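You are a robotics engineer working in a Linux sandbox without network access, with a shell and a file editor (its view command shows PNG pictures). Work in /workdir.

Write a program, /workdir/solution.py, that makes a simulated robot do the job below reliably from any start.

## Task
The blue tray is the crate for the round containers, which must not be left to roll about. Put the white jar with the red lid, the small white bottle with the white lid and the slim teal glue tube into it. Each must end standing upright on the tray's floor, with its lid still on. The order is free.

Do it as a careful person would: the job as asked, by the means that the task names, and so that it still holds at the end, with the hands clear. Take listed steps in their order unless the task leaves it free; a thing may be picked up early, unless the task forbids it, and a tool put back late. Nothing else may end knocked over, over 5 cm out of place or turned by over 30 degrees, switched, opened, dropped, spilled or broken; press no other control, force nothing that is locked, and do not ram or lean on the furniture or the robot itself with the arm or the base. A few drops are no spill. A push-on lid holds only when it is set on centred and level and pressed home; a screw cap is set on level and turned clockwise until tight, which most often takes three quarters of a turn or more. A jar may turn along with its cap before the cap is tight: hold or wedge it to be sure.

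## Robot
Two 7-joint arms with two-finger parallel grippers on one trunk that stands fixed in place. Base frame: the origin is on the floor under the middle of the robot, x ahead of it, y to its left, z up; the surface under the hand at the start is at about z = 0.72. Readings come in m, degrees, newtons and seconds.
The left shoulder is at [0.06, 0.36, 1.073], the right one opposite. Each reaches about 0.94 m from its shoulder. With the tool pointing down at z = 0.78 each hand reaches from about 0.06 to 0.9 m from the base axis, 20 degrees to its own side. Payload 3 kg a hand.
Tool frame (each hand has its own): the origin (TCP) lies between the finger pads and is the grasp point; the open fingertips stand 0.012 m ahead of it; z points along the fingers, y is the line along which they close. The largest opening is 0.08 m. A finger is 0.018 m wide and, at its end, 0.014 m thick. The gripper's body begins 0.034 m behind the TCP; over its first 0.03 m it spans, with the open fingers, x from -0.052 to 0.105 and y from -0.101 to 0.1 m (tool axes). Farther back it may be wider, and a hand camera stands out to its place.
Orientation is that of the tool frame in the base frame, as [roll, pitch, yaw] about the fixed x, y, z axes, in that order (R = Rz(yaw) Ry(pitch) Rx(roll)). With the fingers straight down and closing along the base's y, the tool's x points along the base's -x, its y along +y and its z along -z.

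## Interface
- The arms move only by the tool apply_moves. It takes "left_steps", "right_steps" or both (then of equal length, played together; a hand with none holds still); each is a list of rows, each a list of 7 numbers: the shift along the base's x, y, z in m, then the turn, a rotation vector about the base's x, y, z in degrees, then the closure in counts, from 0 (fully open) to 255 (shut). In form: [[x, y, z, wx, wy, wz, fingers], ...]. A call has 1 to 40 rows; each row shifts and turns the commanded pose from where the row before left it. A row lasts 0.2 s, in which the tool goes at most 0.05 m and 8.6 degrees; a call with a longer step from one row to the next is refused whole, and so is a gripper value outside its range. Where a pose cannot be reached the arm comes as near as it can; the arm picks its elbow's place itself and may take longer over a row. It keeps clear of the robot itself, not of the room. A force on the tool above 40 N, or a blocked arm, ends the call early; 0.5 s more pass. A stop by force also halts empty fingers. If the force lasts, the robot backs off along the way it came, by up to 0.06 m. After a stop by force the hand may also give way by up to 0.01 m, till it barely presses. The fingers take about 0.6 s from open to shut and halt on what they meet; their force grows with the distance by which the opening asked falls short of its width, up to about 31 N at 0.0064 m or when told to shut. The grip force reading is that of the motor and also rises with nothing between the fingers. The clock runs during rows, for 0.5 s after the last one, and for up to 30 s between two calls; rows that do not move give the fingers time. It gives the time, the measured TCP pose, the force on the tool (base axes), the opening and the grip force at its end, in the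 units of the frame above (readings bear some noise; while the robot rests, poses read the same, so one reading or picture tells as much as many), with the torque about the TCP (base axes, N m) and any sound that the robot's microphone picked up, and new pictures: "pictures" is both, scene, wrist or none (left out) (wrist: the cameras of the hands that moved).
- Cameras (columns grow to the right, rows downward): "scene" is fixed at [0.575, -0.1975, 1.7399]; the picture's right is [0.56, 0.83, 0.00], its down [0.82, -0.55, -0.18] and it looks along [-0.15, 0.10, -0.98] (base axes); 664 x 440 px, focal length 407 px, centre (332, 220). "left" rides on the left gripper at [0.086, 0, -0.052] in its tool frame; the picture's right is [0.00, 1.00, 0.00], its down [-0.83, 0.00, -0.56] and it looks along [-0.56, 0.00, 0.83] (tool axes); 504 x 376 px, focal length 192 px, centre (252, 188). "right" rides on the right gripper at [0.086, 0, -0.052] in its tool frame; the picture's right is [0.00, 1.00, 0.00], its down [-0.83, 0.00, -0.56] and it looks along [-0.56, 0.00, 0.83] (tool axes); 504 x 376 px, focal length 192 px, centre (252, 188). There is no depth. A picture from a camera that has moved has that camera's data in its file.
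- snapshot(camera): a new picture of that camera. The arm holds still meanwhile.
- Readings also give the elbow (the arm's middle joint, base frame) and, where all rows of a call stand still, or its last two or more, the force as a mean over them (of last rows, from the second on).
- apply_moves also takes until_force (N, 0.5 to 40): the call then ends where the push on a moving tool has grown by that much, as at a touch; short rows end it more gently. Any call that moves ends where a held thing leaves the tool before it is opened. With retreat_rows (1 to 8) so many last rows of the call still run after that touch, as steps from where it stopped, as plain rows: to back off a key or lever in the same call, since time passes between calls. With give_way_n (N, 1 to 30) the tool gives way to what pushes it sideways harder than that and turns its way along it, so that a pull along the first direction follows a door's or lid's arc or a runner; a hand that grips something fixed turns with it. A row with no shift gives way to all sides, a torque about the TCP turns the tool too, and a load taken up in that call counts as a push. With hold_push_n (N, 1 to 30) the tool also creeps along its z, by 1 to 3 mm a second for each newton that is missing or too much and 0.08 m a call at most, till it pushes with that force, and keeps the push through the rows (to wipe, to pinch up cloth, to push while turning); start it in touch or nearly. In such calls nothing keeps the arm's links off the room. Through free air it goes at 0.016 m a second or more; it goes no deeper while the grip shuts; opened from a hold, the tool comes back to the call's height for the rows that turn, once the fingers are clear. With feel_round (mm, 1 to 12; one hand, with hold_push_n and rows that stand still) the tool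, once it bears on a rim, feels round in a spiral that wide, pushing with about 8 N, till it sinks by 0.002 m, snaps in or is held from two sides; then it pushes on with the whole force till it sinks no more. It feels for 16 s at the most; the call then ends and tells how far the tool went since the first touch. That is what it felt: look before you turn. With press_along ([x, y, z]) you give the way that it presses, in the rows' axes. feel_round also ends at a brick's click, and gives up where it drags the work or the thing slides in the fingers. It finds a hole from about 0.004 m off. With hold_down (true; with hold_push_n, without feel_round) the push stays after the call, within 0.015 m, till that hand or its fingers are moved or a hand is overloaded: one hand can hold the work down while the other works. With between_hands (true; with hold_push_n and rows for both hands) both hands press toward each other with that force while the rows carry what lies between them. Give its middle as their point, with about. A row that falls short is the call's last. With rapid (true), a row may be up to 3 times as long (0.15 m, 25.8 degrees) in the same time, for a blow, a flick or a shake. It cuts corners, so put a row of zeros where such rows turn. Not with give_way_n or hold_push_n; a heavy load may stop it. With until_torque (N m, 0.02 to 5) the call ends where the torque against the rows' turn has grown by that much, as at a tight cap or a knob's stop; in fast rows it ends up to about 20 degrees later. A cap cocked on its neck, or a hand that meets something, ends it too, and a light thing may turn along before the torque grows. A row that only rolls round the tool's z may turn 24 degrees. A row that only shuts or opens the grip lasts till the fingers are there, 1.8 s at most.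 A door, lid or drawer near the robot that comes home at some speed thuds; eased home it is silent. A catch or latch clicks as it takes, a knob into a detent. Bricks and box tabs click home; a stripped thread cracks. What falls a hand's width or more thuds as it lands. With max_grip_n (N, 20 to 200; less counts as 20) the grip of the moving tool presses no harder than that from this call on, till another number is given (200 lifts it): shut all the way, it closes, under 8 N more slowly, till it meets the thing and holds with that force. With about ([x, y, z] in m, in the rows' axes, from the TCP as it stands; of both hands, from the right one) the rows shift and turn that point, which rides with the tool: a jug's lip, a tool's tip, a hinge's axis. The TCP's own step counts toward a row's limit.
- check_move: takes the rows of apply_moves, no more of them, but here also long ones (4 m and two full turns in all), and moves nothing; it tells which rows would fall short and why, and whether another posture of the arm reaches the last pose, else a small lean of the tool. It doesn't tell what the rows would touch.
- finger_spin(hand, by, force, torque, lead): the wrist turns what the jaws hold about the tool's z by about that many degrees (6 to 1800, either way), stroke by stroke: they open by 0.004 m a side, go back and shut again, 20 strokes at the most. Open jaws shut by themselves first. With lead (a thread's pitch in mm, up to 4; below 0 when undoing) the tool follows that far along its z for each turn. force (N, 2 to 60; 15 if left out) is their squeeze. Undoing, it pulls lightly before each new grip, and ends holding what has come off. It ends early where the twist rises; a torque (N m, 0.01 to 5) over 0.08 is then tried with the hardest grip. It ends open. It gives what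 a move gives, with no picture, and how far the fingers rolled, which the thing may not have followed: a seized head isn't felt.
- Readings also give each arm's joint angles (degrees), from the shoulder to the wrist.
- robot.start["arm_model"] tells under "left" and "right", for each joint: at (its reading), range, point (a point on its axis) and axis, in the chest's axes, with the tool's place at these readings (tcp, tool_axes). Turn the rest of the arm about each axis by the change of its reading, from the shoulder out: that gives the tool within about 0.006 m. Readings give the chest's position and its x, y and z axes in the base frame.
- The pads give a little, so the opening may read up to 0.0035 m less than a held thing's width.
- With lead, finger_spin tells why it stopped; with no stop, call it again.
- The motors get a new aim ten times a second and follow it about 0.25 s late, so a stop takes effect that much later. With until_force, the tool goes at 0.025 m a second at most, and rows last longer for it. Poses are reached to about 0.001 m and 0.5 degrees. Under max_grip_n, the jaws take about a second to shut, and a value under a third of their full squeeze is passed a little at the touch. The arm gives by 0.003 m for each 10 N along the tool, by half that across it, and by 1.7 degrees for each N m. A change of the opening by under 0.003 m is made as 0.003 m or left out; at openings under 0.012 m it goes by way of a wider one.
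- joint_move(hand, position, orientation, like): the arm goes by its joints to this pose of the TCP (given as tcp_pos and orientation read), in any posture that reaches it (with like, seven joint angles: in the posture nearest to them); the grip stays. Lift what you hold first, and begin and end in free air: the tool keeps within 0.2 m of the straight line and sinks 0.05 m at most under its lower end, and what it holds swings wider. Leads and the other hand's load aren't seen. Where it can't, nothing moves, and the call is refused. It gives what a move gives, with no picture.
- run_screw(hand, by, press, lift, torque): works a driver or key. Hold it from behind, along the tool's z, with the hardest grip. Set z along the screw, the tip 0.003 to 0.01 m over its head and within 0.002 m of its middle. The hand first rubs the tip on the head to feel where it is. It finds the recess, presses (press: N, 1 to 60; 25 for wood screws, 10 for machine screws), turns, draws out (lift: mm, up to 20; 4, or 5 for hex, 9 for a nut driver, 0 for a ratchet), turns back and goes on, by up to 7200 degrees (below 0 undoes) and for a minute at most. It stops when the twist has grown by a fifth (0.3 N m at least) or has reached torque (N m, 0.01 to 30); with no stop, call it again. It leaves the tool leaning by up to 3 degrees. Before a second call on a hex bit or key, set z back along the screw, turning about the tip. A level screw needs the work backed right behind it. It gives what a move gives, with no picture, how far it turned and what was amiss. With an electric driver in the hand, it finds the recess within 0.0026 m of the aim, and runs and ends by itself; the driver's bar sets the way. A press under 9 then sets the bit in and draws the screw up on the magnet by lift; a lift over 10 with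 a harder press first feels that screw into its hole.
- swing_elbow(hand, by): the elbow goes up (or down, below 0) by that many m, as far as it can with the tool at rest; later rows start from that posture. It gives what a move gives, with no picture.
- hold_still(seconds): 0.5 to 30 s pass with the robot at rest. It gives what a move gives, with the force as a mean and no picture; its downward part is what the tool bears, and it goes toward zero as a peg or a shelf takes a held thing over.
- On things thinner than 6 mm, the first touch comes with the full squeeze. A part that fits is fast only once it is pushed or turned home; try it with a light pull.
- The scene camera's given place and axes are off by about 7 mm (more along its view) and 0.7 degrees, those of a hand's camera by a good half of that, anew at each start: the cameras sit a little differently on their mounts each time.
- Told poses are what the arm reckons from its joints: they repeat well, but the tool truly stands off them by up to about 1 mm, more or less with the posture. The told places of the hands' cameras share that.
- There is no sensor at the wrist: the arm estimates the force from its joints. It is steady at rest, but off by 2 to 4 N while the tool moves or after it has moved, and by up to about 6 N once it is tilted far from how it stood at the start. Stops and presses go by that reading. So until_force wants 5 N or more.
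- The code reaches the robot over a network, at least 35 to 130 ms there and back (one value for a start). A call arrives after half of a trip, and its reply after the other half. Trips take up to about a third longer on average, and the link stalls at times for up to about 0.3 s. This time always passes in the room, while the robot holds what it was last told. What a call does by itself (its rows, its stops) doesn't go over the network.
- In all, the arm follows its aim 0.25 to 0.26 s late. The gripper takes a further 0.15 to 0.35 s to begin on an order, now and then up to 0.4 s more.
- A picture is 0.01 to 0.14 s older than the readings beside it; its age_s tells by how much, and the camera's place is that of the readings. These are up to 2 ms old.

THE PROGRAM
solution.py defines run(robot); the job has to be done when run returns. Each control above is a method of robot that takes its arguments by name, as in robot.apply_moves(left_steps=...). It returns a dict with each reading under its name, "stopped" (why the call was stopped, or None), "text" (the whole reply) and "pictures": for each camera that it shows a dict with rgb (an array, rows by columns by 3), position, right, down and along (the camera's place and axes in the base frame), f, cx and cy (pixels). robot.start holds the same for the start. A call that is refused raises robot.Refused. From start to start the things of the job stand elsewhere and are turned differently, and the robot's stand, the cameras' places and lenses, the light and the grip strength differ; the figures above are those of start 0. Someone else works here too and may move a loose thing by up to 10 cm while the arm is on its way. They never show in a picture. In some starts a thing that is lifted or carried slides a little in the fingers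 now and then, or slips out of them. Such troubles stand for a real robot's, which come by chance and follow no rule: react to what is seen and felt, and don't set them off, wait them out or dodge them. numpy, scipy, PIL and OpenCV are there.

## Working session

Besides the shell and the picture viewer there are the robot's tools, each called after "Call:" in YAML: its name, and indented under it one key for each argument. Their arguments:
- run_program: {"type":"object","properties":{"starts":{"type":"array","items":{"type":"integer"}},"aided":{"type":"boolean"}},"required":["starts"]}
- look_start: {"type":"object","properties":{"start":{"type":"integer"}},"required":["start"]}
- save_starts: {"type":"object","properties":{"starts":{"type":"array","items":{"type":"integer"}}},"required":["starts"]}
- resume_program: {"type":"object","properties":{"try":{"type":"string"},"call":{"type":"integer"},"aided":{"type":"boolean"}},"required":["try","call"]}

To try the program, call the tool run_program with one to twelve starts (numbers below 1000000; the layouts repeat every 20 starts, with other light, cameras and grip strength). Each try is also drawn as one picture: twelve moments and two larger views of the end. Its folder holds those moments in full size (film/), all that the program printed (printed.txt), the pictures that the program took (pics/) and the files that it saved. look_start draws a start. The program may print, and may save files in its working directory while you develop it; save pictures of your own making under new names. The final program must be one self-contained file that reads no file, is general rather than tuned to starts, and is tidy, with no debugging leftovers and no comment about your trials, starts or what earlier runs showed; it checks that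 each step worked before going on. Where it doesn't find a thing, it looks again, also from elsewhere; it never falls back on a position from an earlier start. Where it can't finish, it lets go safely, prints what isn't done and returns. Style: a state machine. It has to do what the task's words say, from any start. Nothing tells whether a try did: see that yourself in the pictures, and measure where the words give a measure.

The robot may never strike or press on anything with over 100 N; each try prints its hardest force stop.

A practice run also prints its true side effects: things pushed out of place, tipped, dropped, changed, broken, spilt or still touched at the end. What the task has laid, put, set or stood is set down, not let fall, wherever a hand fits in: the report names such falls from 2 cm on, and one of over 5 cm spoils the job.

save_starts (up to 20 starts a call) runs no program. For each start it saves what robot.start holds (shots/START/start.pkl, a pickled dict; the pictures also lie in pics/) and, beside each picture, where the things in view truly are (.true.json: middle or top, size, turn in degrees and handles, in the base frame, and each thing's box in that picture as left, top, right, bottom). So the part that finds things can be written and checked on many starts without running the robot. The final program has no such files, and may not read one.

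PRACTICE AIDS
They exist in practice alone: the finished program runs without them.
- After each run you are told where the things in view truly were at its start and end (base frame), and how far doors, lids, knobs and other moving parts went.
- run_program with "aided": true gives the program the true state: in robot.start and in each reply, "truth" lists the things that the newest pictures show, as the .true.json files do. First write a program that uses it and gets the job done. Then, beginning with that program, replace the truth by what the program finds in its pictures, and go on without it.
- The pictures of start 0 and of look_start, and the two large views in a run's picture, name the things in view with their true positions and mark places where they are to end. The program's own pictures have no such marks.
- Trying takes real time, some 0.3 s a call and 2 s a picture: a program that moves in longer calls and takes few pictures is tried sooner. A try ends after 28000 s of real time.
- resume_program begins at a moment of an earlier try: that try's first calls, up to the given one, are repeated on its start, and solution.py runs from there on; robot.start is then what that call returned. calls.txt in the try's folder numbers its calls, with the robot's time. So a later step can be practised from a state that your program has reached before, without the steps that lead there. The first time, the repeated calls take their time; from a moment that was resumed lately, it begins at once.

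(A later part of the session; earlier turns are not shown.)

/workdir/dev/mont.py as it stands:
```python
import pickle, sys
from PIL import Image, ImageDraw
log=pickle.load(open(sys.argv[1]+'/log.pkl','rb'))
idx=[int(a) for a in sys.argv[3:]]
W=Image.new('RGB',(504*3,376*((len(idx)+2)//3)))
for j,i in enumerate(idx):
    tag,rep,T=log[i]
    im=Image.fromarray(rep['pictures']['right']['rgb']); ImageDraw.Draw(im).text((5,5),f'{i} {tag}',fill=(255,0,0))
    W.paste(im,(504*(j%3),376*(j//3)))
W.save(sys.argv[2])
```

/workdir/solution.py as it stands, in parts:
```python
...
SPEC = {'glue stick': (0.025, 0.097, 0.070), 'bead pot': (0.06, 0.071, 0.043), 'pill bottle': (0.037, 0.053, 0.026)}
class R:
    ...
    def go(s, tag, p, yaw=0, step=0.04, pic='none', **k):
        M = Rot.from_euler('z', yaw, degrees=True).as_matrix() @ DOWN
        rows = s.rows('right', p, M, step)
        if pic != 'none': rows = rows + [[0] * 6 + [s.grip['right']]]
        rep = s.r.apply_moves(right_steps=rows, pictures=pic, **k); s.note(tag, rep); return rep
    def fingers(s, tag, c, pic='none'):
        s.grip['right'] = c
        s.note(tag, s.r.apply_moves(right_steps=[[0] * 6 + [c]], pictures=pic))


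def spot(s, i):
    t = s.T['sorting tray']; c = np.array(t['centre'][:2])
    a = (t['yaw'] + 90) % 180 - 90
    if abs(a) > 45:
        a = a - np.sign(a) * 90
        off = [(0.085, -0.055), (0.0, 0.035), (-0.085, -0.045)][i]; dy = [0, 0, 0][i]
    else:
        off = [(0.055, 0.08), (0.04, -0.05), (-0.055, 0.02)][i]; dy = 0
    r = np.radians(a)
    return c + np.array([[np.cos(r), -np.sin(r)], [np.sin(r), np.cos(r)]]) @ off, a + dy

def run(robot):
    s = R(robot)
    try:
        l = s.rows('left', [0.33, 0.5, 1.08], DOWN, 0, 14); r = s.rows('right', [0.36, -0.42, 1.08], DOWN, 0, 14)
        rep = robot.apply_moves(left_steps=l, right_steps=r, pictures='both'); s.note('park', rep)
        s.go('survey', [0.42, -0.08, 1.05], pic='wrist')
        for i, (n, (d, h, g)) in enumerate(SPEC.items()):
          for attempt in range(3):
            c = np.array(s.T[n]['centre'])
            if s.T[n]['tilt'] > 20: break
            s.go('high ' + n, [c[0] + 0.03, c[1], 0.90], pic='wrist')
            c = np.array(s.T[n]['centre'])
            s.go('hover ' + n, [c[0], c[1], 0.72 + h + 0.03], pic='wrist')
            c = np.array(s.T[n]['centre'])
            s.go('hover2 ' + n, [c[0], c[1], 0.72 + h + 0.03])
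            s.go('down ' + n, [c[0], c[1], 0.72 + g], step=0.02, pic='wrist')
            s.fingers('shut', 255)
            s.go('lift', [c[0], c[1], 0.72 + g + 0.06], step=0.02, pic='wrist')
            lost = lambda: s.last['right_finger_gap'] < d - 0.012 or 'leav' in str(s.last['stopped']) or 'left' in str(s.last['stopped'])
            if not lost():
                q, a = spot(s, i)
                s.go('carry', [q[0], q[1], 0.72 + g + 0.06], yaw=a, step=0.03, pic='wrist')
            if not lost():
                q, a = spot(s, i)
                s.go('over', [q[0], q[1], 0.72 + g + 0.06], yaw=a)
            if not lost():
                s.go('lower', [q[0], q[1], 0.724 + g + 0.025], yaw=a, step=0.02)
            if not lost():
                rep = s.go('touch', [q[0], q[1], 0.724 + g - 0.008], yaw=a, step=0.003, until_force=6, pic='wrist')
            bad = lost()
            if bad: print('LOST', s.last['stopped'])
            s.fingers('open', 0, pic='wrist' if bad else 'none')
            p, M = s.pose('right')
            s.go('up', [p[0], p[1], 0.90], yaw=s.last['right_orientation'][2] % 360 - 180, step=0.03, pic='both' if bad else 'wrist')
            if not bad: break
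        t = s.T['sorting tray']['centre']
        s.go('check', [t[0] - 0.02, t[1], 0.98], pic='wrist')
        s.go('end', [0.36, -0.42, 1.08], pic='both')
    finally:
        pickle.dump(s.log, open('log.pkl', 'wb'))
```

View /workdir/dev/a.png

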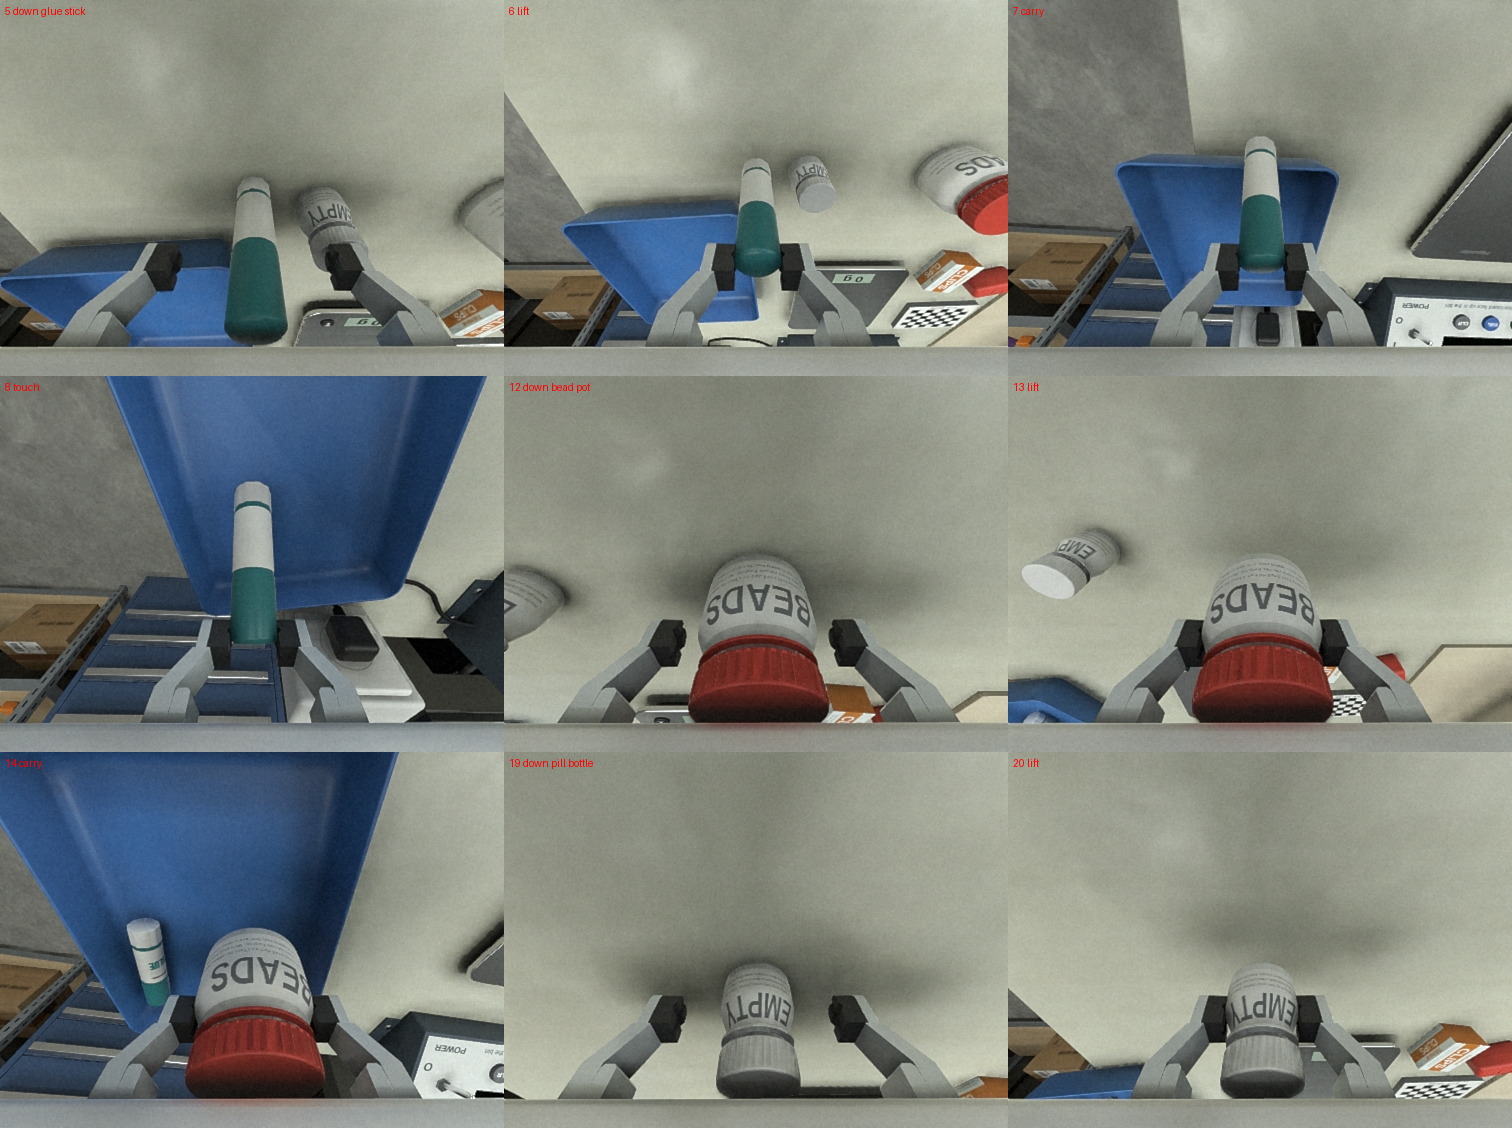

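```bash
cd /workdir; python3 - <<'E'
s=open('solution.py').read()
s=s.replace("off = [(0.085, -0.055), (0.0, 0.035), (-0.085, -0.045)][i]; dy = [0, 0, 0][i]","off = [(0.02, -0.055), (-0.07, 0.035), (-0.085, -0.05)][i] if c[0] > 0.74 else [(0.085, -0.055), (0.0, 0.03), (-0.085, -0.045)][i]; dy = 0")
s=s.replace("off = [(0.055, 0.08), (0.04, -0.05), (-0.055, 0.02)][i]; dy = 0","off = [(0.04, -0.08), (0.02, 0.05), (-0.06, -0.02)][i]; dy = 0")
s=s.replace("s.fingers('open', 0, pic=","s.fingers('open', 0 if bad else int(255 * (1 - (d + 0.014) / 0.08)), pic=")
s=s.replace("            if not bad: break","            s.fingers('open2', 0)\n            if not bad: break")
s=s.replace("""            if not lost():
                q, a = spot(s, i)
                s.go('carry', [q[0], q[1], 0.72 + g + 0.06], yaw=a, step=0.03, pic='wrist')
            if not lost():
                q, a = spot(s, i)
                s.go('over', [q[0], q[1], 0.72 + g + 0.06], yaw=a)
""","""            if not lost():
                g = s.last['right_tcp_pos'][2] - s.T[n]['foot_top_z'][0]
                s.go('lift2', [c[0], c[1], 0.72 + g + 0.065], step=0.02)
            if not lost():
                q, a = spot(s, i)
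                s.go('carry', [q[0], q[1], 0.72 + g + 0.065], yaw=a, step=0.03, pic='wrist')
            if not lost():
                q, a = spot(s, i)
                g = s.last['right_tcp_pos'][2] - s.T[n]['foot_top_z'][0]
                s.go('over', [q[0], q[1], 0.72 + g + 0.065], yaw=a)
""")
s=s.replace("            c = np.array(s.T[n]['centre'])\n            if s.T[n]['tilt'] > 20","            c = np.array(s.T[n]['centre']); g = SPEC[n][2]\n            if s.T[n]['tilt'] > 20")
s=s.replace("            s.go('down ' + n, [c[0], c[1], 0.72 + g], step=0.02, pic='wrist')","            s.go('down ' + n, [c[0], c[1], 0.72 + g], step=0.02, pic='wrist')")
open('solution.py','w').write(s)
E
cat > dev/ev.py <<'E'
import pickle, sys, glob, numpy as np
N=['glue stick','bead pot','pill bottle','sorting tray']
for d in sys.argv[1:]:
    log=pickle.load(open(d+'/log.pkl','rb')); print('==',d)
    prev=None; prel=None
    for tag,rep,T in log:
        tcp=np.array(rep['right_tcp_pos']); gap=rep['right_finger_gap']
        held=[n for n in N[:3] if np.linalg.norm(np.array(T[n]['centre'][:2])-tcp[:2])<0.03 and abs(T[n]['centre'][2]-tcp[2])<0.07]
        for n in N:
            c=np.array(T[n]['centre'])
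            if n in held:
                rel=c-tcp
                if prel and prel[0]==n and tag.split()[0] in('lift','carry','touch') and (np.linalg.norm(rel-prel[1])>0.002 or T[n]['tilt']>2): print('  slide',n,tag,np.round((rel-prel[1])*1000),'tilt',T[n]['tilt'],'gap',gap)
                prel=(n,rel)
            elif prev and np.linalg.norm(c-np.array(prev[n]['centre']))>0.003: print('  moved',n,tag,'t',rep['time'],prev[n]['centre'],'->',list(c),'tilt',T[n]['tilt'],'yaw',prev[n]['yaw'],T[n]['yaw'])
        if rep['stopped'] and 'as much as' not in rep['stopped']: print('  stop',tag,rep['stopped'])
        prev=T
E
python3 dev/ev.py runs/003_start[248]
```

```text
== runs/003_start2
== runs/003_start4
== runs/003_start8
  moved glue stick up t 65.1 [0.77, -0.258, 0.772] -> [np.float64(0.77), np.float64(-0.261), np.float64(0.772)] tilt 0 yaw 159.0 160.0
  moved bead pot up t 65.1 [0.685, -0.169, 0.758] -> [np.float64(0.683), np.float64(-0.172), np.float64(0.758)] tilt 0 yaw -88.0 -88.0
  moved pill bottle up t 65.1 [0.602, -0.251, 0.749] -> [np.float64(0.601), np.float64(-0.256), np.float64(0.749)] tilt 0 yaw -89.0 -88.0
  moved sorting tray up t 65.1 [0.685, -0.205, 0.74] -> [np.float64(0.683), np.float64(-0.209), np.float64(0.74)] tilt 0 yaw -89.0 -88.0
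```

Call:
run_program:
  starts: [10,11,12,13,14,15,16,17,18,19]
  aided: true

```text
start 10: the program ran to its end; ended at 71 s after 46 calls; force stops 0; side effects: none; picture: runs/004_start10/film.png
truly, at the start (base frame, m): bead pot middle [0.431, 0.137, 0.754], turned -90.0 degrees; sorting tray top [0.596, -0.153, 0.724], turned -172.0 degrees; pill bottle middle [0.431, -0.013, 0.745], turned -90.0 degrees; glue stick middle [0.39, -0.148, 0.768], turned -37.0 degrees; clip box middle [0.605, 0.228, 0.733], turned -10.0 degrees; bead pot lid middle [0.431, 0.137, 0.785], turned -90.0 degrees; long toy block middle [0.63, 0.31, 0.735], turned -65.0 degrees; kitchen scale middle [0.7, 0.085, 0.729], turned -90.0 degrees; kitchen scale tare button middle [0.614, 0.03, 0.739], slid to -0.0 (shut 0.0, open 0.002); checker board middle [0.775, 0.3, 0.725], turned -86.0 degrees; pill bottle lid middle [0.431, -0.013, 0.767], turned -90.0 degrees; sorting tray middle [0.596, -0.153, 0.74], turned -172.0 degrees; SCAN button middle [0.922, 0.23, 0.771], slid to -0.0 (shut 0.0, open 0.002); CAL button middle [0.922, 0.18, 0.771], slid to -0.0 (shut 0.0, open 0.002); CLR button middle [0.922, 0.13, 0.771], slid to -0.0 (shut 0.0, open 0.002); console power switch middle [0.931, 0.055, 0.792], turned to -22.0 degrees (shut -22.0, open 22.0)
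truly, at the end (base frame, m): bead pot middle [0.609, -0.1, 0.758], turned -82.0 degrees; sorting tray top [0.596, -0.153, 0.724], turned -172.0 degrees; pill bottle middle [0.54, -0.181, 0.749], turned -82.0 degrees; glue stick middle [0.646, -0.226, 0.772], turned -29.0 degrees; pill bottle lid middle [0.54, -0.181, 0.771], turned -82.0 degrees
truly, parts that move: kitchen scale tare button slides from 0 (shut) to 2 (open) mm: -0 at the start, -0 to -0 on the way, -0 at the end; SCAN button slides from 0 (shut) to 2 (open) mm: -0 at the start, -0 to -0 on the way, -0 at the end; CAL button slides from 0 (shut) to 2 (open) mm: -0 at the start, -0 to -0 on the way, -0 at the end; CLR button slides from 0 (shut) to 2 (open) mm: -0 at the start, -0 to -0 on the way, -0 at the end; console power switch turns from -22 (shut) to 22 (open) degrees: -22 at the start, -22 to -22 on the way, -22 at the end

start 11: the program ran to its end; ended at 79 s after 46 calls; force stops 0; side effects: none; picture: runs/004_start11/film.png
truly, at the start (base frame, m): bead pot middle [0.381, 0.137, 0.754], turned -90.0 degrees; sorting tray top [0.704, -0.193, 0.724], turned 4.0 degrees; pill bottle middle [0.381, -0.013, 0.745], turned -90.0 degrees; glue stick middle [0.377, -0.069, 0.768], turned -168.0 degrees; clip box middle [0.555, 0.228, 0.733], turned -10.0 degrees; kitchen scale middle [0.65, 0.085, 0.729], turned -90.0 degrees; kitchen scale tare button middle [0.564, 0.03, 0.739], slid to -0.0 (shut 0.0, open 0.002); bead pot lid middle [0.381, 0.137, 0.785], turned -90.0 degrees; long toy block middle [0.58, 0.31, 0.735], turned -65.0 degrees; pill bottle lid middle [0.381, -0.013, 0.767], turned -90.0 degrees; checker board middle [0.725, 0.3, 0.725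], turned -86.0 degrees; sorting tray middle [0.704, -0.193, 0.74], turned 4.0 degrees; CLR button middle [0.872, 0.13, 0.771], slid to -0.0 (shut 0.0, open 0.002); CAL button middle [0.872, 0.18, 0.771], slid to -0.0 (shut 0.0, open 0.002); SCAN button middle [0.872, 0.23, 0.771], slid to -0.0 (shut 0.0, open 0.002); console power switch middle [0.881, 0.055, 0.792], turned to -22.0 degrees (shut -22.0, open 22.0)
truly, at the end (base frame, m): bead pot middle [0.719, -0.142, 0.758], turned -85.0 degrees; sorting tray top [0.704, -0.193, 0.724], turned 5.0 degrees; pill bottle middle [0.647, -0.218, 0.749], turned -85.0 degrees; glue stick middle [0.749, -0.269, 0.772], turned -164.0 degrees
truly, parts that move: kitchen scale tare button slides from 0 (shut) to 2 (open) mm: -0 at the start, -0 to -0 on the way, -0 at the end; CLR button slides from 0 (shut) to 2 (open) mm: -0 at the start, -0 to -0 on the way, -0 at the end; CAL button slides from 0 (shut) to 2 (open) mm: -0 at the start, -0 to -0 on the way, -0 at the end; SCAN button slides from 0 (shut) to 2 (open) mm: -0 at the start, -0 to -0 on the way, -0 at the end; console power switch turns from -22 (shut) to 22 (open) degrees: -22 at the start, -22 to -22 on the way, -22 at the end

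start 12: the program ran to its end; ended at 77 s after 46 calls; force stops 0; side effects: none; picture: runs/004_start12/film.png
truly, at the start (base frame, m): bead pot middle [0.431, 0.137, 0.754], turned -90.0 degrees; sorting tray top [0.735, -0.187, 0.724], turned -175.0 degrees; pill bottle middle [0.431, -0.013, 0.745], turned -90.0 degrees; glue stick middle [0.39, -0.217, 0.768], turned -85.0 degrees; bead pot lid middle [0.431, 0.137, 0.785], turned -90.0 degrees; clip box middle [0.605, 0.228, 0.733], turned -10.0 degrees; pill bottle lid middle [0.431, -0.013, 0.767], turned -90.0 degrees; kitchen scale tare button middle [0.614, 0.03, 0.739], slid to -0.0 (shut 0.0, open 0.002); long toy block middle [0.63, 0.31, 0.735], turned -65.0 degrees; kitchen scale middle [0.7, 0.085, 0.729], turned -90.0 degrees; checker board middle [0.775, 0.3, 0.725], turned -86.0 degrees; sorting tray middle [0.735, -0.187, 0.74], turned -175.0 degrees; CAL button middle [0.922, 0.18, 0.771], slid to -0.0 (shut 0.0, open 0.002); CLR button middle [0.922, 0.13, 0.771], slid to -0.0 (shut 0.0, open 0.002)
truly, at the end (base frame, m): bead pot middle [0.751, -0.135, 0.758], turned -85.0 degrees; sorting tray top [0.735, -0.187, 0.724], turned -175.0 degrees; pill bottle middle [0.677, -0.212, 0.749], turned -85.0 degrees; glue stick middle [0.782, -0.262, 0.772], turned -80.0 degrees
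truly, parts that move: kitchen scale tare button slides from 0 (shut) to 2 (open) mm: -0 at the start, -0 to -0 on the way, -0 at the end; CAL button slides from 0 (shut) to 2 (open) mm: -0 at the start, -0 to -0 on the way, -0 at the end; CLR button slides from 0 (shut) to 2 (open) mm: -0 at the start, -0 to -0 on the way, -0 at the end; console power switch turns from -22 (shut) to 22 (open) degrees: -22 at the start, -22 to -22 on the way, -22 at the end; SCAN button slides from 0 (shut) to 2 (open) mm: -0 at the start, -0 to -0 on the way, -0 at the end

start 13: the program ran to its end; ended at 84 s after 55 calls; force stops 0; side effects: none; picture: runs/004_start13/film.png
truly, at the start (base frame, m): bead pot middle [0.431, 0.187, 0.754], turned -90.0 degrees; sorting tray top [0.616, -0.116, 0.724], turned -177.0 degrees; pill bottle middle [0.431, 0.037, 0.745], turned -90.0 degrees; glue stick middle [0.321, 0.039, 0.768], turned 62.0 degrees; bead pot lid middle [0.431, 0.187, 0.785], turned -90.0 degrees; pill bottle lid middle [0.431, 0.037, 0.767], turned -90.0 degrees; clip box middle [0.605, 0.278, 0.733], turned -10.0 degrees; kitchen scale tare button middle [0.614, 0.08, 0.739], slid to -0.0 (shut 0.0, open 0.002); sorting tray middle [0.616, -0.116, 0.74], turned -177.0 degrees; long toy block middle [0.63, 0.36, 0.735], turned -65.0 degrees; kitchen scale middle [0.7, 0.135, 0.729], turned -90.0 degrees
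truly, at the end (base frame, m): bead pot middle [0.633, -0.065, 0.758], turned -87.0 degrees; sorting tray top [0.616, -0.116, 0.724], turned -177.0 degrees; pill bottle middle [0.558, -0.14, 0.749], turned -87.0 degrees; glue stick middle [0.659, -0.196, 0.772], turned 54.0 degrees
truly, parts that move: kitchen scale tare button slides from 0 (shut) to 2 (open) mm: -0 at the start, -0 to -0 on the way, -0 at the end; console power switch turns from -22 (shut) to 22 (open) degrees: -22 at the start, -22 to -22 on the way, -22 at the end; CLR button slides from 0 (shut) to 2 (open) mm: -0 at the start, -0 to -0 on the way, -0 at the end; CAL button slides from 0 (shut) to 2 (open) mm: -0 at the start, -0 to -0 on the way, -0 at the end
LOST stopped in row 5 (right hand): the held thing left the tool; the commanded pose is now the measured one

start 14: the program ran to its end; ended at 81 s after 46 calls; force stops 0; side effects: none; picture: runs/004_start14/film.png
truly, at the start (base frame, m): bead pot middle [0.381, 0.137, 0.754], turned -90.0 degrees; sorting tray top [0.722, -0.147, 0.724], turned 2.0 degrees; pill bottle middle [0.381, -0.013, 0.745], turned -90.0 degrees; glue stick middle [0.317, -0.218, 0.768], turned -15.0 degrees; kitchen scale tare button middle [0.564, 0.03, 0.739], slid to -0.0 (shut 0.0, open 0.002); kitchen scale middle [0.65, 0.085, 0.729], turned -90.0 degrees; bead pot lid middle [0.381, 0.137, 0.785], turned -90.0 degrees; clip box middle [0.555, 0.228, 0.733], turned -10.0 degrees; sorting tray middle [0.722, -0.147, 0.74], turned 2.0 degrees; pill bottle lid middle [0.381, -0.013, 0.767], turned -90.0 degrees; long toy block middle [0.58, 0.31, 0.735], turned -65.0 degrees; console power switch middle [0.881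, 0.055, 0.792], turned to -22.0 degrees (shut -22.0, open 22.0); CLR button middle [0.872, 0.13, 0.771], slid to -0.0 (shut 0.0, open 0.002); CAL button middle [0.872, 0.18, 0.771], slid to -0.0 (shut 0.0, open 0.002); checker board middle [0.725, 0.3, 0.725], turned -86.0 degrees; SCAN button middle [0.872, 0.23, 0.771], slid to -0.0 (shut 0.0, open 0.002)
truly, at the end (base frame, m): bead pot middle [0.741, -0.096, 0.758], turned -88.0 degrees; sorting tray top [0.722, -0.147, 0.724], turned 2.0 degrees; pill bottle middle [0.662, -0.169, 0.749], turned -88.0 degrees; glue stick middle [0.765, -0.224, 0.772], turned -13.0 degrees
truly, parts that move: kitchen scale tare button slides from 0 (shut) to 2 (open) mm: -0 at the start, -0 to -0 on the way, -0 at the end; console power switch turns from -22 (shut) to 22 (open) degrees: -22 at the start, -22 to -22 on the way, -22 at the end; CLR button slides from 0 (shut) to 2 (open) mm: -0 at the start, -0 to -0 on the way, -0 at the end; CAL button slides from 0 (shut) to 2 (open) mm: -0 at the start, -0 to -0 on the way, -0 at the end; SCAN button slides from 0 (shut) to 2 (open) mm: -0 at the start, -0 to -0 on the way, -0 at the end

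start 15: the program ran to its end; ended at 76 s after 46 calls; force stops 0; side effects: none; picture: runs/004_start15/film.png
truly, at the start (base frame, m): bead pot middle [0.381, 0.187, 0.754], turned -90.0 degrees; sorting tray top [0.658, -0.134, 0.724], turned 177.0 degrees; pill bottle middle [0.381, 0.037, 0.745], turned -90.0 degrees; glue stick middle [0.324, 0.019, 0.768], turned 25.0 degrees; bead pot lid middle [0.381, 0.187, 0.785], turned -90.0 degrees; clip box middle [0.555, 0.278, 0.733], turned -10.0 degrees; sorting tray middle [0.658, -0.134, 0.74], turned 177.0 degrees; long toy block middle [0.58, 0.36, 0.735], turned -65.0 degrees; kitchen scale tare button middle [0.564, 0.08, 0.739], slid to -0.0 (shut 0.0, open 0.002); kitchen scale middle [0.65, 0.135, 0.729], turned -90.0 degrees; pill bottle lid middle [0.381, 0.037, 0.767], turned -90.0 degrees; checker board middle [0.725, 0.35, 0.725], turned -86.0 degrees; camera console plug middle [0.893, -0.135, 0.786], turned -90.0 degrees; CAL button middle [0.872, 0.23, 0.771], slid to -0.0 (shut 0.0, open 0.002); SCAN button middle [0.872, 0.28, 0.771], slid to -0.0 (shut 0.0, open 0.002); CLR button middle [0.872, 0.18, 0.771], slid to -0.0 (shut 0.0, open 0.002)
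truly, at the end (base frame, m): bead pot middle [0.681, -0.086, 0.758], turned -93.0 degrees; sorting tray top [0.658, -0.134, 0.724], turned 177.0 degrees; pill bottle middle [0.596, -0.152, 0.749], turned -93.0 degrees; glue stick middle [0.693, -0.216, 0.772], turned 22.0 degrees; long toy block middle [0.58, 0.36, 0.735], turned -65.0 degrees
truly, parts that move: kitchen scale tare button slides from 0 (shut) to 2 (open) mm: -0 at the start, -0 to -0 on the way, -0 at the end; CAL button slides from 0 (shut) to 2 (open) mm: -0 at the start, -0 to -0 on the way, -0 at the end; SCAN button slides from 0 (shut) to 2 (open) mm: -0 at the start, -0 to -0 on the way, -0 at the end; CLR button slides from 0 (shut) to 2 (open) mm: -0 at the start, -0 to -0 on the way, -0 at the end; console power switch turns from -22 (shut) to 22 (open) degrees: -22 at the start, -22 to -22 on the way, -22 at the end

start 16: the program ran to its end; ended at 75 s after 46 calls; force stops 0; side effects: bead pot was dropped, not set down; picture: runs/004_start16/film.png
truly, at the start (base frame, m): bead pot middle [0.481, 0.187, 0.754], turned -90.0 degrees; sorting tray top [0.84, -0.134, 0.724], turned 175.0 degrees; pill bottle middle [0.481, 0.037, 0.745], turned -90.0 degrees; glue stick middle [0.425, -0.11, 0.768], turned -133.0 degrees; bead pot lid middle [0.481, 0.187, 0.785], turned -90.0 degrees; pill bottle lid middle [0.481, 0.037, 0.767], turned -90.0 degrees; clip box middle [0.655, 0.278, 0.733], turned -10.0 degrees; kitchen scale tare button middle [0.664, 0.08, 0.739], slid to -0.0 (shut 0.0, open 0.002); long toy block middle [0.68, 0.36, 0.735], turned -65.0 degrees; kitchen scale middle [0.75, 0.135, 0.729], turned -90.0 degrees; checker board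 middle [0.825, 0.35, 0.725], turned -86.0 degrees
truly, at the end (base frame, m): bead pot middle [0.804, -0.047, 0.758], turned -94.0 degrees; sorting tray top [0.84, -0.134, 0.724], turned 175.0 degrees; pill bottle middle [0.779, -0.148, 0.749], turned -95.0 degrees; glue stick middle [0.855, -0.215, 0.772], turned -138.0 degrees
truly, parts that move: kitchen scale tare button slides from 0 (shut) to 2 (open) mm: -0 at the start, -0 to -0 on the way, -0 at the end; console power switch turns from -22 (shut) to 22 (open) degrees: -22 at the start, -22 to -22 on the way, -22 at the end; CLR button slides from 0 (shut) to 2 (open) mm: -0 at the start, -0 to -0 on the way, -0 at the end; CAL button slides from 0 (shut) to 2 (open) mm: -0 at the start, -0 to -0 on the way, -0 at the end; SCAN button slides from 0 (shut) to 2 (open) mm: -0 at the start, -0 to -0 on the way, -0 at the end

start 17: the program ran to its end; ended at 78 s after 46 calls; force stops 0; side effects: none; picture: runs/004_start17/film.png
truly, at the start (base frame, m): bead pot middle [0.381, 0.137, 0.754], turned -90.0 degrees; sorting tray top [0.605, -0.189, 0.724], turned 176.0 degrees; pill bottle middle [0.381, -0.013, 0.745], turned -90.0 degrees; glue stick middle [0.451, -0.183, 0.768], turned 25.0 degrees; clip box middle [0.555, 0.228, 0.733], turned -10.0 degrees; kitchen scale middle [0.65, 0.085, 0.729], turned -90.0 degrees; sorting tray middle [0.605, -0.189, 0.74], turned 176.0 degrees; long toy block middle [0.58, 0.31, 0.735], turned -65.0 degrees; kitchen scale tare button middle [0.564, 0.03, 0.739], slid to -0.0 (shut 0.0, open 0.002); bead pot lid middle [0.381, 0.137, 0.785], turned -90.0 degrees; checker board middle [0.725, 0.3, 0.725], turned -86.0 degrees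; CAL button middle [0.872, 0.18, 0.771], slid to -0.0 (shut 0.0, open 0.002); CLR button middle [0.872, 0.13, 0.771], slid to -0.0 (shut 0.0, open 0.002); SCAN button middle [0.872, 0.23, 0.771], slid to -0.0 (shut 0.0, open 0.002); pill bottle lid middle [0.381, -0.013, 0.767], turned -90.0 degrees; console power switch middle [0.881, 0.055, 0.792], turned to -22.0 degrees (shut -22.0, open 22.0)
truly, at the end (base frame, m): bead pot middle [0.628, -0.14, 0.758], turned -94.0 degrees; sorting tray top [0.605, -0.189, 0.724], turned 176.0 degrees; pill bottle middle [0.544, -0.205, 0.749], turned -95.0 degrees; glue stick middle [0.64, -0.272, 0.772], turned 20.0 degrees; pill bottle lid middle [0.544, -0.205, 0.771], turned -95.0 degrees
truly, parts that move: kitchen scale tare button slides from 0 (shut) to 2 (open) mm: -0 at the start, -0 to -0 on the way, -0 at the end; CAL button slides from 0 (shut) to 2 (open) mm: -0 at the start, -0 to -0 on the way, -0 at the end; CLR button slides from 0 (shut) to 2 (open) mm: -0 at the start, -0 to -0 on the way, -0 at the end; SCAN button slides from 0 (shut) to 2 (open) mm: -0 at the start, -0 to -0 on the way, -0 at the end; console power switch turns from -22 (shut) to 22 (open) degrees: -22 at the start, -22 to -22 on the way, -22 at the end

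start 18: the program ran to its end; ended at 74 s after 46 calls; force stops 0; side effects: none; picture: runs/004_start18/film.png
truly, at the start (base frame, m): bead pot middle [0.381, 0.137, 0.754], turned -90.0 degrees; sorting tray top [0.647, -0.192, 0.724], turned -86.0 degrees; pill bottle middle [0.381, -0.013, 0.745], turned -90.0 degrees; glue stick middle [0.411, -0.145, 0.768], turned -177.0 degrees; bead pot lid middle [0.381, 0.137, 0.785], turned -90.0 degrees; pill bottle lid middle [0.381, -0.013, 0.767], turned -90.0 degrees; kitchen scale tare button middle [0.564, 0.03, 0.739], slid to -0.0 (shut 0.0, open 0.002); kitchen scale middle [0.65, 0.085, 0.729], turned -90.0 degrees; clip box middle [0.555, 0.228, 0.733], turned -10.0 degrees; sorting tray middle [0.647, -0.192, 0.74], turned -86.0 degrees; long toy block middle [0.58, 0.31, 0.735], turned -65.0 degrees
truly, at the end (base frame, m): bead pot middle [0.645, -0.17, 0.758], turned -78.0 degrees; sorting tray top [0.647, -0.192, 0.724], turned -85.0 degrees; pill bottle middle [0.566, -0.244, 0.749], turned -85.0 degrees; glue stick middle [0.735, -0.241, 0.772], turned -173.0 degrees; pill bottle lid middle [0.566, -0.244, 0.771], turned -85.0 degrees
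truly, parts that move: kitchen scale tare button slides from 0 (shut) to 2 (open) mm: -0 at the start, -0 to -0 on the way, -0 at the end; console power switch turns from -22 (shut) to 22 (open) degrees: -22 at the start, -22 to -22 on the way, -22 at the end; CLR button slides from 0 (shut) to 2 (open) mm: -0 at the start, -0 to -0 on the way, -0 at the end; CAL button slides from 0 (shut) to 2 (open) mm: -0 at the start, -0 to -0 on the way, -0 at the end

start 19: the program ran to its end; ended at 77 s after 46 calls; force stops 0; side effects: none; picture: runs/004_start19/film.png
truly, at the start (base frame, m): bead pot middle [0.481, 0.187, 0.754], turned -90.0 degrees; sorting tray top [0.723, -0.145, 0.724], turned 2.0 degrees; pill bottle middle [0.481, 0.037, 0.745], turned -90.0 degrees; glue stick middle [0.511, -0.151, 0.768], turned -102.0 degrees; bead pot lid middle [0.481, 0.187, 0.785], turned -90.0 degrees; clip box middle [0.655, 0.278, 0.733], turned -10.0 degrees; kitchen scale tare button middle [0.664, 0.08, 0.739], slid to -0.0 (shut 0.0, open 0.002); pill bottle lid middle [0.481, 0.037, 0.767], turned -90.0 degrees; long toy block middle [0.68, 0.36, 0.735], turned -65.0 degrees; kitchen scale middle [0.75, 0.135, 0.729], turned -90.0 degrees; sorting tray middle [0.723, -0.145, 0.74], turned 2.0 degrees; checker board middle [0.825, 0.35, 0.725], turned -86.0 degrees; CAL button middle [0.972, 0.23, 0.771], slid to -0.0 (shut 0.0, open 0.002); CLR button middle [0.972, 0.18, 0.771], slid to -0.0 (shut 0.0, open 0.002); SCAN button middle [0.972, 0.28, 0.771], slid to -0.0 (shut 0.0, open 0.002)
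truly, at the end (base frame, m): bead pot middle [0.742, -0.095, 0.758], turned -88.0 degrees; sorting tray top [0.723, -0.145, 0.724], turned 2.0 degrees; pill bottle middle [0.664, -0.168, 0.749], turned -88.0 degrees; glue stick middle [0.766, -0.225, 0.772], turned -100.0 degrees
truly, parts that move: kitchen scale tare button slides from 0 (shut) to 2 (open) mm: -0 at the start, -0 to -0 on the way, -0 at the end; CAL button slides from 0 (shut) to 2 (open) mm: -0 at the start, -0 to -0 on the way, -0 at the end; CLR button slides from 0 (shut) to 2 (open) mm: -0 at the start, -0 to -0 on the way, -0 at the end; SCAN button slides from 0 (shut) to 2 (open) mm: -0 at the start, -0 to -0 on the way, -0 at the end; console power switch turns from -22 (shut) to 22 (open) degrees: -22 at the start, -22 to -22 on the way, -22 at the end
```

```bash
cd /workdir; python3 dev/ev.py runs/004_* | sed 's/np.float64//g'; grep -A1 -E "^(shut|lift|carry)" runs/004_start13/out.txt | head -24 | sed -e 's/J \[[^]]*\]//' | cut -c1-200; grep -E "^(carry|touch)" runs/004_start16/out.txt | cut -c1-100
```

```text
== runs/004_start10
== runs/004_start11
== runs/004_start12
== runs/004_start13
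  moved glue stick lift t 14.1 [0.321, 0.039, 0.768] -> [(0.324), (0.036), (0.77)] tilt 1 yaw 62.0 52.0
  stop lift stopped in row 5 (right hand): the held thing left the tool; the commanded pose is now the measured one
  slide glue stick lift [ -0.   0. -29.] tilt 1 gap 0.0234
  slide glue stick touch [-0.  1. -3.] tilt 1 gap 0.0234
== runs/004_start14
== runs/004_start15
== runs/004_start16
shut t 12.8 [0.3204, 0.0398, 0.79] [179.9, 0.0, -179.9] F [-0.3, -0.7, 0.2] gap 0.0243 36.9  stop None []
lift t 14.1 [0.3212, 0.0386, 0.8498] [179.9, 0.0, -179.9] F [-0.1, 0.3, -0.2] gap 0.0 28.6  stop stopped in row 5 (right hand): the held thing left the tool; the commanded pose is now the measured one
      [('glue', [0.324, 0.036, 0.77], 1), ('bead', [0.431, 0.187, 0.754], 0), ('pill', [0.431, 0.037, 0.745], 0), ('sort', [0.616, -0.116, 0.74], 0)]
--
shut t 23.2 [0.3234, 0.0369, 0.7897] [-179.9, -0.1, 180.0] F [-0.8, -0.1, -0.5] gap 0.0237 36.7  stop None []
lift t 24.8 [0.3226, 0.037, 0.8505] [179.9, 0.1, -179.9] F [0.4, -0.6, -0.4] gap 0.0234 36.7  stop None []
      [('glue', [0.322, 0.037, 0.8], 1), ('bead', [0.431, 0.187, 0.754], 0), ('pill', [0.431, 0.037, 0.745], 0), ('sort', [0.616, -0.116, 0.74], 0)]
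lift2 t 25.7 [0.3228, 0.0367, 0.8841] [180.0, 0.1, -179.9] F [0.0, 0.6, -2.1] gap 0.0234 36.6  stop None []
carry t 29.5 [0.6607, -0.195, 0.8838] [-179.9, 0.0, -177.2] F [-1.8, 0.2, -0.8] gap 0.0234 37.4  stop None []
      [('glue', [0.66, -0.196, 0.833], 2), ('bead', [0.431, 0.187, 0.754], 0), ('pill', [0.431, 0.037, 0.745], 0), ('sort', [0.616, -0.116, 0.74], 0)]
--
shut t 45.7 [0.4315, 0.1864, 0.7627] [179.9, 0.0, -180.0] F [0.9, -0.5, 1.4] gap 0.0591 37.2  stop None []
lift t 47.3 [0.4311, 0.1868, 0.8231] [179.9, -0.1, -180.0] F [-0.9, -0.2, -1.9] gap 0.0591 36.8  stop None []
      [('glue', [0.659, -0.196, 0.772], 0), ('bead', [0.43, 0.186, 0.814], 0), ('pill', [0.431, 0.037, 0.745], 0), ('sort', [0.616, -0.116, 0.74], 0)]
lift2 t 48.0 [0.4309, 0.1867, 0.8277] [179.9, -0.1, -180.0] F [0.0, -0.1, -0.5] gap 0.0591 36.9  stop None []
carry t 51.0 [0.6334, -0.065, 0.828] [-179.6, 0.5, -176.9] F [-1.8, -0.6, 0.1] gap 0.0591 36.7  stop None []
      [('glue', [0.659, -0.196, 0.772], 0), ('bead', [0.633, -0.066, 0.819], 1), ('pill', [0.431, 0.037, 0.745], 0), ('sort', [0.616, -0.116, 0.74], 0)]
--
shut t 66.7 [0.4307, 0.0372, 0.7456] [-180.0, -0.1, 179.9] F [0.9, 1.0, 0.7] gap 0.036 36.5  stop None []
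lift t 68.3 [0.4312, 0.0368, 0.8059] [-180.0, -0.1, 179.9] F [-1.0, -0.4, -1.1] gap 0.036 37.0  stop None []
      [('glue', [0.659, -0.196, 0.772], 0), ('bead', [0.633, -0.065, 0.758], 0), ('pill', [0.432, 0.037, 0.806], 0), ('sort', [0.616, -0.116, 0.74], 0)]
lift2 t 69.1 [0.4306, 0.0374, 0.811] [-179.9, 0.3, -179.7] F [-1.0, -0.9, -2.1] gap 0.036 36.6  stop None []
carry t 71.4 [0.557, -0.1403, 0.8112] [180.0, 0.2, -177.1] F [-1.1, 0.9, 0.7] gap 0.036 36.6  stop None []
      [('glue', [0.659, -0.196, 0.772], 0), ('bead', [0.633, -0.065, 0.758], 0), ('pill', [0.557, -0.141, 0.811], 0), ('sort', [0.616, -0.116, 0.74], 0)]
carry t 18.7 [0.8536, -0.2134, 0.854] [179.8, 0.0, 175.6] F [-0.2, -0.5, -1.4] gap 0.0241 24.7 J [7.
touch t 21.8 [0.8541, -0.2153, 0.8435] [179.7, 0.1, 175.6] F [-0.4, -1.2, 0.1] gap 0.0241 24.7 J [8.
carry t 42.8 [0.8015, -0.0417, 0.8573] [-179.7, 0.1, 175.6] F [0.2, 0.6, -1.3] gap 0.0518 24.4 J [21
touch t 45.5 [0.8042, -0.0469, 0.8529] [-179.8, 0.2, 175.6] F [-0.1, -1.0, -0.2] gap 0.0518 24.5 J [
carry t 62.5 [0.7776, -0.148, 0.8114] [179.7, 0.1, 174.9] F [0.2, -1.0, 0.4] gap 0.036 24.7 J [16.0,
touch t 66.2 [0.7783, -0.148, 0.7602] [179.6, -0.1, 175.0] F [-0.6, -0.3, 1.5] gap 0.036 25.3 J [15.
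Traceback (most recent call last):
  File "/workdir/dev/ev.py", line 10, in <module>
    c=np.array(T[n]['centre'])
               ~^^^
KeyError: 'sorting tray'
```

```bash
cd /workdir; sed -i "s/    for tag,rep,T in log:/    for tag,rep,T in log:\n        if any(n not in T for n in N): continue/" dev/ev.py; python3 dev/ev.py runs/004_start1[6-9] | sed 's/np.float64//g'; grep -A1 -E "^(shut|lift|carry|touch)" runs/004_start16/out.txt | sed -n '10,40p' | sed -e 's/J \[[^]]*\]//' | cut -c1-150; cat runs/004_start13/calls.txt | head -12 | cut -c1-200;  python3 dev/mont.py runs/004_start16 dev/a.png 12 13 14 15 20 21
```

```text
== runs/004_start16
  moved glue stick up t 24.1 [0.855, -0.216, 0.823] -> [(0.855), (-0.215), (0.772)] tilt 0 yaw -138.0 -138.0
  slide bead pot lift [  0.   0. -29.] tilt 0 gap 0.0518
  moved bead pot up t 47.9 [0.804, -0.047, 0.815] -> [(0.804), (-0.047), (0.758)] tilt 0 yaw -94.0 -94.0
  moved pill bottle up t 68.9 [0.779, -0.148, 0.759] -> [(0.779), (-0.148), (0.749)] tilt 0 yaw -95.0 -95.0
== runs/004_start17
== runs/004_start18
  moved bead pot up t 48.6 [0.645, -0.163, 0.758] -> [(0.645), (-0.17), (0.758)] tilt 0 yaw -78.0 -78.0
== runs/004_start19
--
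shut t 36.2 [0.4811, 0.1871, 0.763] [-180.0, 0.0, -180.0] F [-1.1, -0.8, 0.1] gap 0.0594 24.9  stop None []
lift t 38.4 [0.4808, 0.1869, 0.8232] [179.9, 0.0, -179.9] F [-0.1, -1.5, -0.7] gap 0.0518 23.5  stop None []
      [('glue', [0.855, -0.215, 0.772], 0), ('bead', [0.481, 0.187, 0.785], 0), ('pill', [0.481, 0.037, 0.745], 0), ('sort', [0.84, -0.134, 0.74], 0)]
lift2 t 39.4 [0.4811, 0.1867, 0.857] [179.9, 0.0, -179.9] F [0.1, 0.4, -1.0] gap 0.0518 24.3  stop None []
carry t 42.8 [0.8015, -0.0417, 0.8573] [-179.7, 0.1, 175.6] F [0.2, 0.6, -1.3] gap 0.0518 24.4  stop None []
      [('glue', [0.855, -0.215, 0.772], 0), ('bead', [0.801, -0.042, 0.819], 0), ('pill', [0.481, 0.037, 0.745], 0), ('sort', [0.84, -0.134, 0.74], 0)
--
touch t 45.5 [0.8042, -0.0469, 0.8529] [-179.8, 0.2, 175.6] F [-0.1, -1.0, -0.2] gap 0.0518 24.5  stop None []
      [('glue', [0.855, -0.215, 0.772], 0), ('bead', [0.804, -0.047, 0.815], 0), ('pill', [0.481, 0.037, 0.745], 0), ('sort', [0.84, -0.134, 0.74], 0)
--
shut t 57.1 [0.4808, 0.0368, 0.746] [179.8, 0.0, 179.9] F [-0.3, -0.9, 0.0] gap 0.036 25.1  stop None []
lift t 58.6 [0.4807, 0.037, 0.8063] [-179.8, 0.2, -179.6] F [1.6, -0.3, -0.2] gap 0.036 25.0  stop None []
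      [('glue', [0.855, -0.215, 0.772], 0), ('bead', [0.804, -0.047, 0.758], 0), ('pill', [0.481, 0.037, 0.805], 1), ('sort', [0.84, -0.134, 0.74], 0)
lift2 t 59.4 [0.4815, 0.0367, 0.811] [-179.7, -0.3, 179.9] F [0.7, -1.1, 0.1] gap 0.036 25.1  stop None []
carry t 62.5 [0.7776, -0.148, 0.8114] [179.7, 0.1, 174.9] F [0.2, -1.0, 0.4] gap 0.036 24.7  stop None []
      [('glue', [0.855, -0.215, 0.772], 0), ('bead', [0.804, -0.047, 0.758], 0), ('pill', [0.778, -0.148, 0.81], 0), ('sort', [0.84, -0.134, 0.74], 0)
--
touch t 66.2 [0.7783, -0.148, 0.7602] [179.6, -0.1, 175.0] F [-0.6, -0.3, 1.5] gap 0.036 25.3  stop stopped in row 7 (right hand): the force on the to
      [('glue', [0.855, -0.215, 0.772], 0), ('bead', [0.804, -0.047, 0.758], 0), ('pill', [0.779, -0.148, 0.759], 0), ('sort', [0.84, -0.134, 0.74], 0
1 3.4 s apply_moves
2 5.9 s apply_moves
3 7.9 s apply_moves
4 9.1 s apply_moves
5 9.8 s apply_moves
6 11.2 s apply_moves
7 12.8 s apply_moves
8 14.1 s apply_moves
9 15.5 s apply_moves
10 16.6 s apply_moves
11 17.4 s apply_moves
12 18.4 s apply_moves
```

View /workdir/dev/a.png

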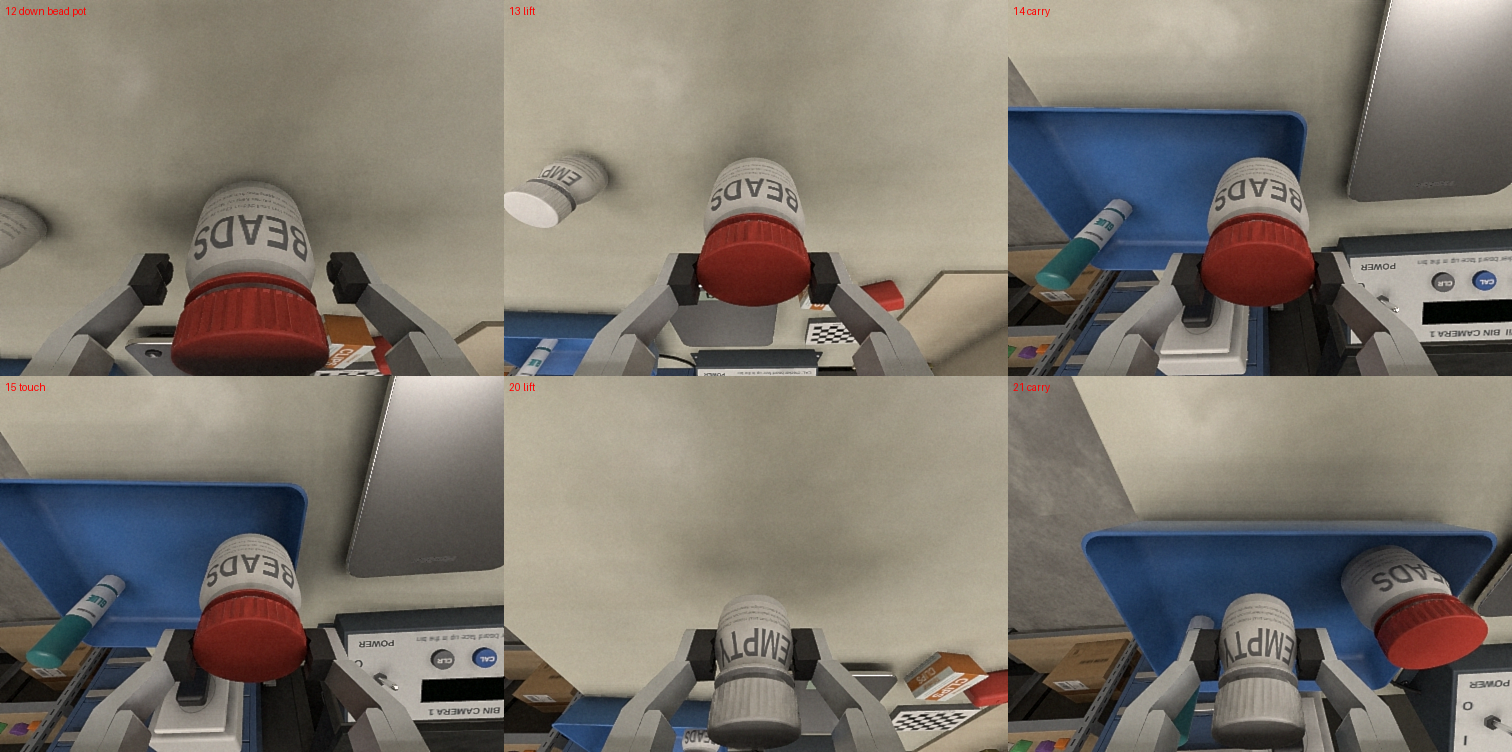

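```bash
cd /workdir; grep -A1 -E "^(lower|touch|open|up|over)" runs/004_start18/out.txt | sed -n '13,26p' | cut -c1-200; python3 - <<'E'
import pickle,glob,numpy as np
for d in sorted(glob.glob('runs/00[34]_*')):
    log=pickle.load(open(d+'/log.pkl','rb')); first={}
    for tag,rep,T in log:
        for n,t in T.items():
            if n.split()[0] in('glue','bead','pill','sorting'): continue
            first.setdefault(n,t['centre'])
            if np.linalg.norm(np.subtract(first[n],t['centre']))>0.003: print(d,tag,n,first[n],t['centre']); first[n]=t['centre']
print(T.keys())
E
python3 dev/mont.py runs/004_start18 dev/a.png 14 15 16
```

```text
touch t 45.7 [0.6448, -0.1629, 0.7695] [179.8, 0.0, -174.9] F [0.3, -0.3, 1.0] gap 0.0585 33.6 J [2.8, 40.7, 15.5, 109.9, -19.0, 31.9, 25.9] stop stopped in row 10 (right hand): the force on the tool 
      [('glue', [0.735, -0.241, 0.772], 0), ('bead', [0.645, -0.163, 0.758], 0), ('pill', [0.381, -0.013, 0.745], 0), ('sort', [0.647, -0.192, 0.74], 0)]
open t 46.9 [0.6449, -0.1628, 0.7696] [179.9, 0.0, -174.9] F [0.5, 0.0, 1.7] gap 0.0744 0.0 J [2.8, 40.7, 15.5, 109.9, -19.0, 31.9, 25.9] stop None []
up t 48.6 [0.6449, -0.1626, 0.8998] [179.8, 0.0, -174.9] F [1.2, -0.4, -1.3] gap 0.0744 0.1 J [-0.7, 25.6, 20.4, 112.0, -12.2, 44.4, 21.5] stop None []
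      [('glue', [0.735, -0.241, 0.772], 0), ('bead', [0.645, -0.17, 0.758], 0), ('pill', [0.381, -0.013, 0.745], 0), ('sort', [0.647, -0.192, 0.74], 0)]
open2 t 49.8 [0.6441, -0.1622, 0.8998] [179.8, 0.0, -174.9] F [1.4, -1.3, -1.7] gap 0.0799 0.0 J [-0.7, 25.5, 20.4, 112.2, -12.2, 44.3, 21.5] stop None []
high pill bottle t 51.9 [0.4105, -0.0132, 0.8993] [-179.6, 0.0, -179.7] F [1.0, -0.3, -0.2] gap 0.0799 0.1 J [14.5, 8.1, 29.7, 138.4, -7.5, 35.0, 49.9] stop None []
--
over t 62.4 [0.5665, -0.2435, 0.8109] [179.9, -0.1, -175.0] F [0.2, -0.6, 0.6] gap 0.0359 36.5 J [-8.2, 24.1, 19.2, 132.4, -17.8, 25.8, 20.6] stop None []
lower t 63.4 [0.5662, -0.2437, 0.7755] [179.9, 0.0, -174.5] F [-0.6, -1.2, 0.1] gap 0.0359 36.0 J [-7.2, 29.5, 17.3, 130.9, -22.6, 22.2, 23.5] stop None []
touch t 66.2 [0.5663, -0.2438, 0.7497] [179.9, -0.1, -175.0] F [0.3, 0.5, 0.0] gap 0.0359 35.9 J [-5.1, 33.3, 14.7, 129.6, -24.2, 19.7, 25.3] stop stopped in row 11 (right hand): the force on the tool
      [('glue', [0.735, -0.241, 0.772], 0), ('bead', [0.645, -0.17, 0.758], 0), ('pill', [0.566, -0.244, 0.749], 0), ('sort', [0.647, -0.192, 0.74], 0)]
open t 67.1 [0.5663, -0.2438, 0.7497] [179.9, -0.1, -175.0] F [0.5, 0.5, -0.5] gap 0.0511 0.0 J [-5.1, 33.3, 14.7, 129.6, -24.2, 19.7, 25.3] stop None []
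up t 69.1 [0.5659, -0.2445, 0.9] [-179.6, -0.1, -175.1] F [-0.6, 0.3, 0.0] gap 0.0511 0.1 J [-13.1, 11.6, 25.7, 133.4, -9.0, 36.6, 14.4] stop None []
dict_keys(['bead pot', 'pill bottle', 'glue stick', 'bead pot lid', 'clip box', 'kitchen scale tare button', 'pill bottle lid', 'long toy block', 'kitchen scale', 'sorting tray', 'checker board', 'CAL button', 'CLR button', 'SCAN button', 'camera console plug', 'camera console cord', 'console power switch'])
```

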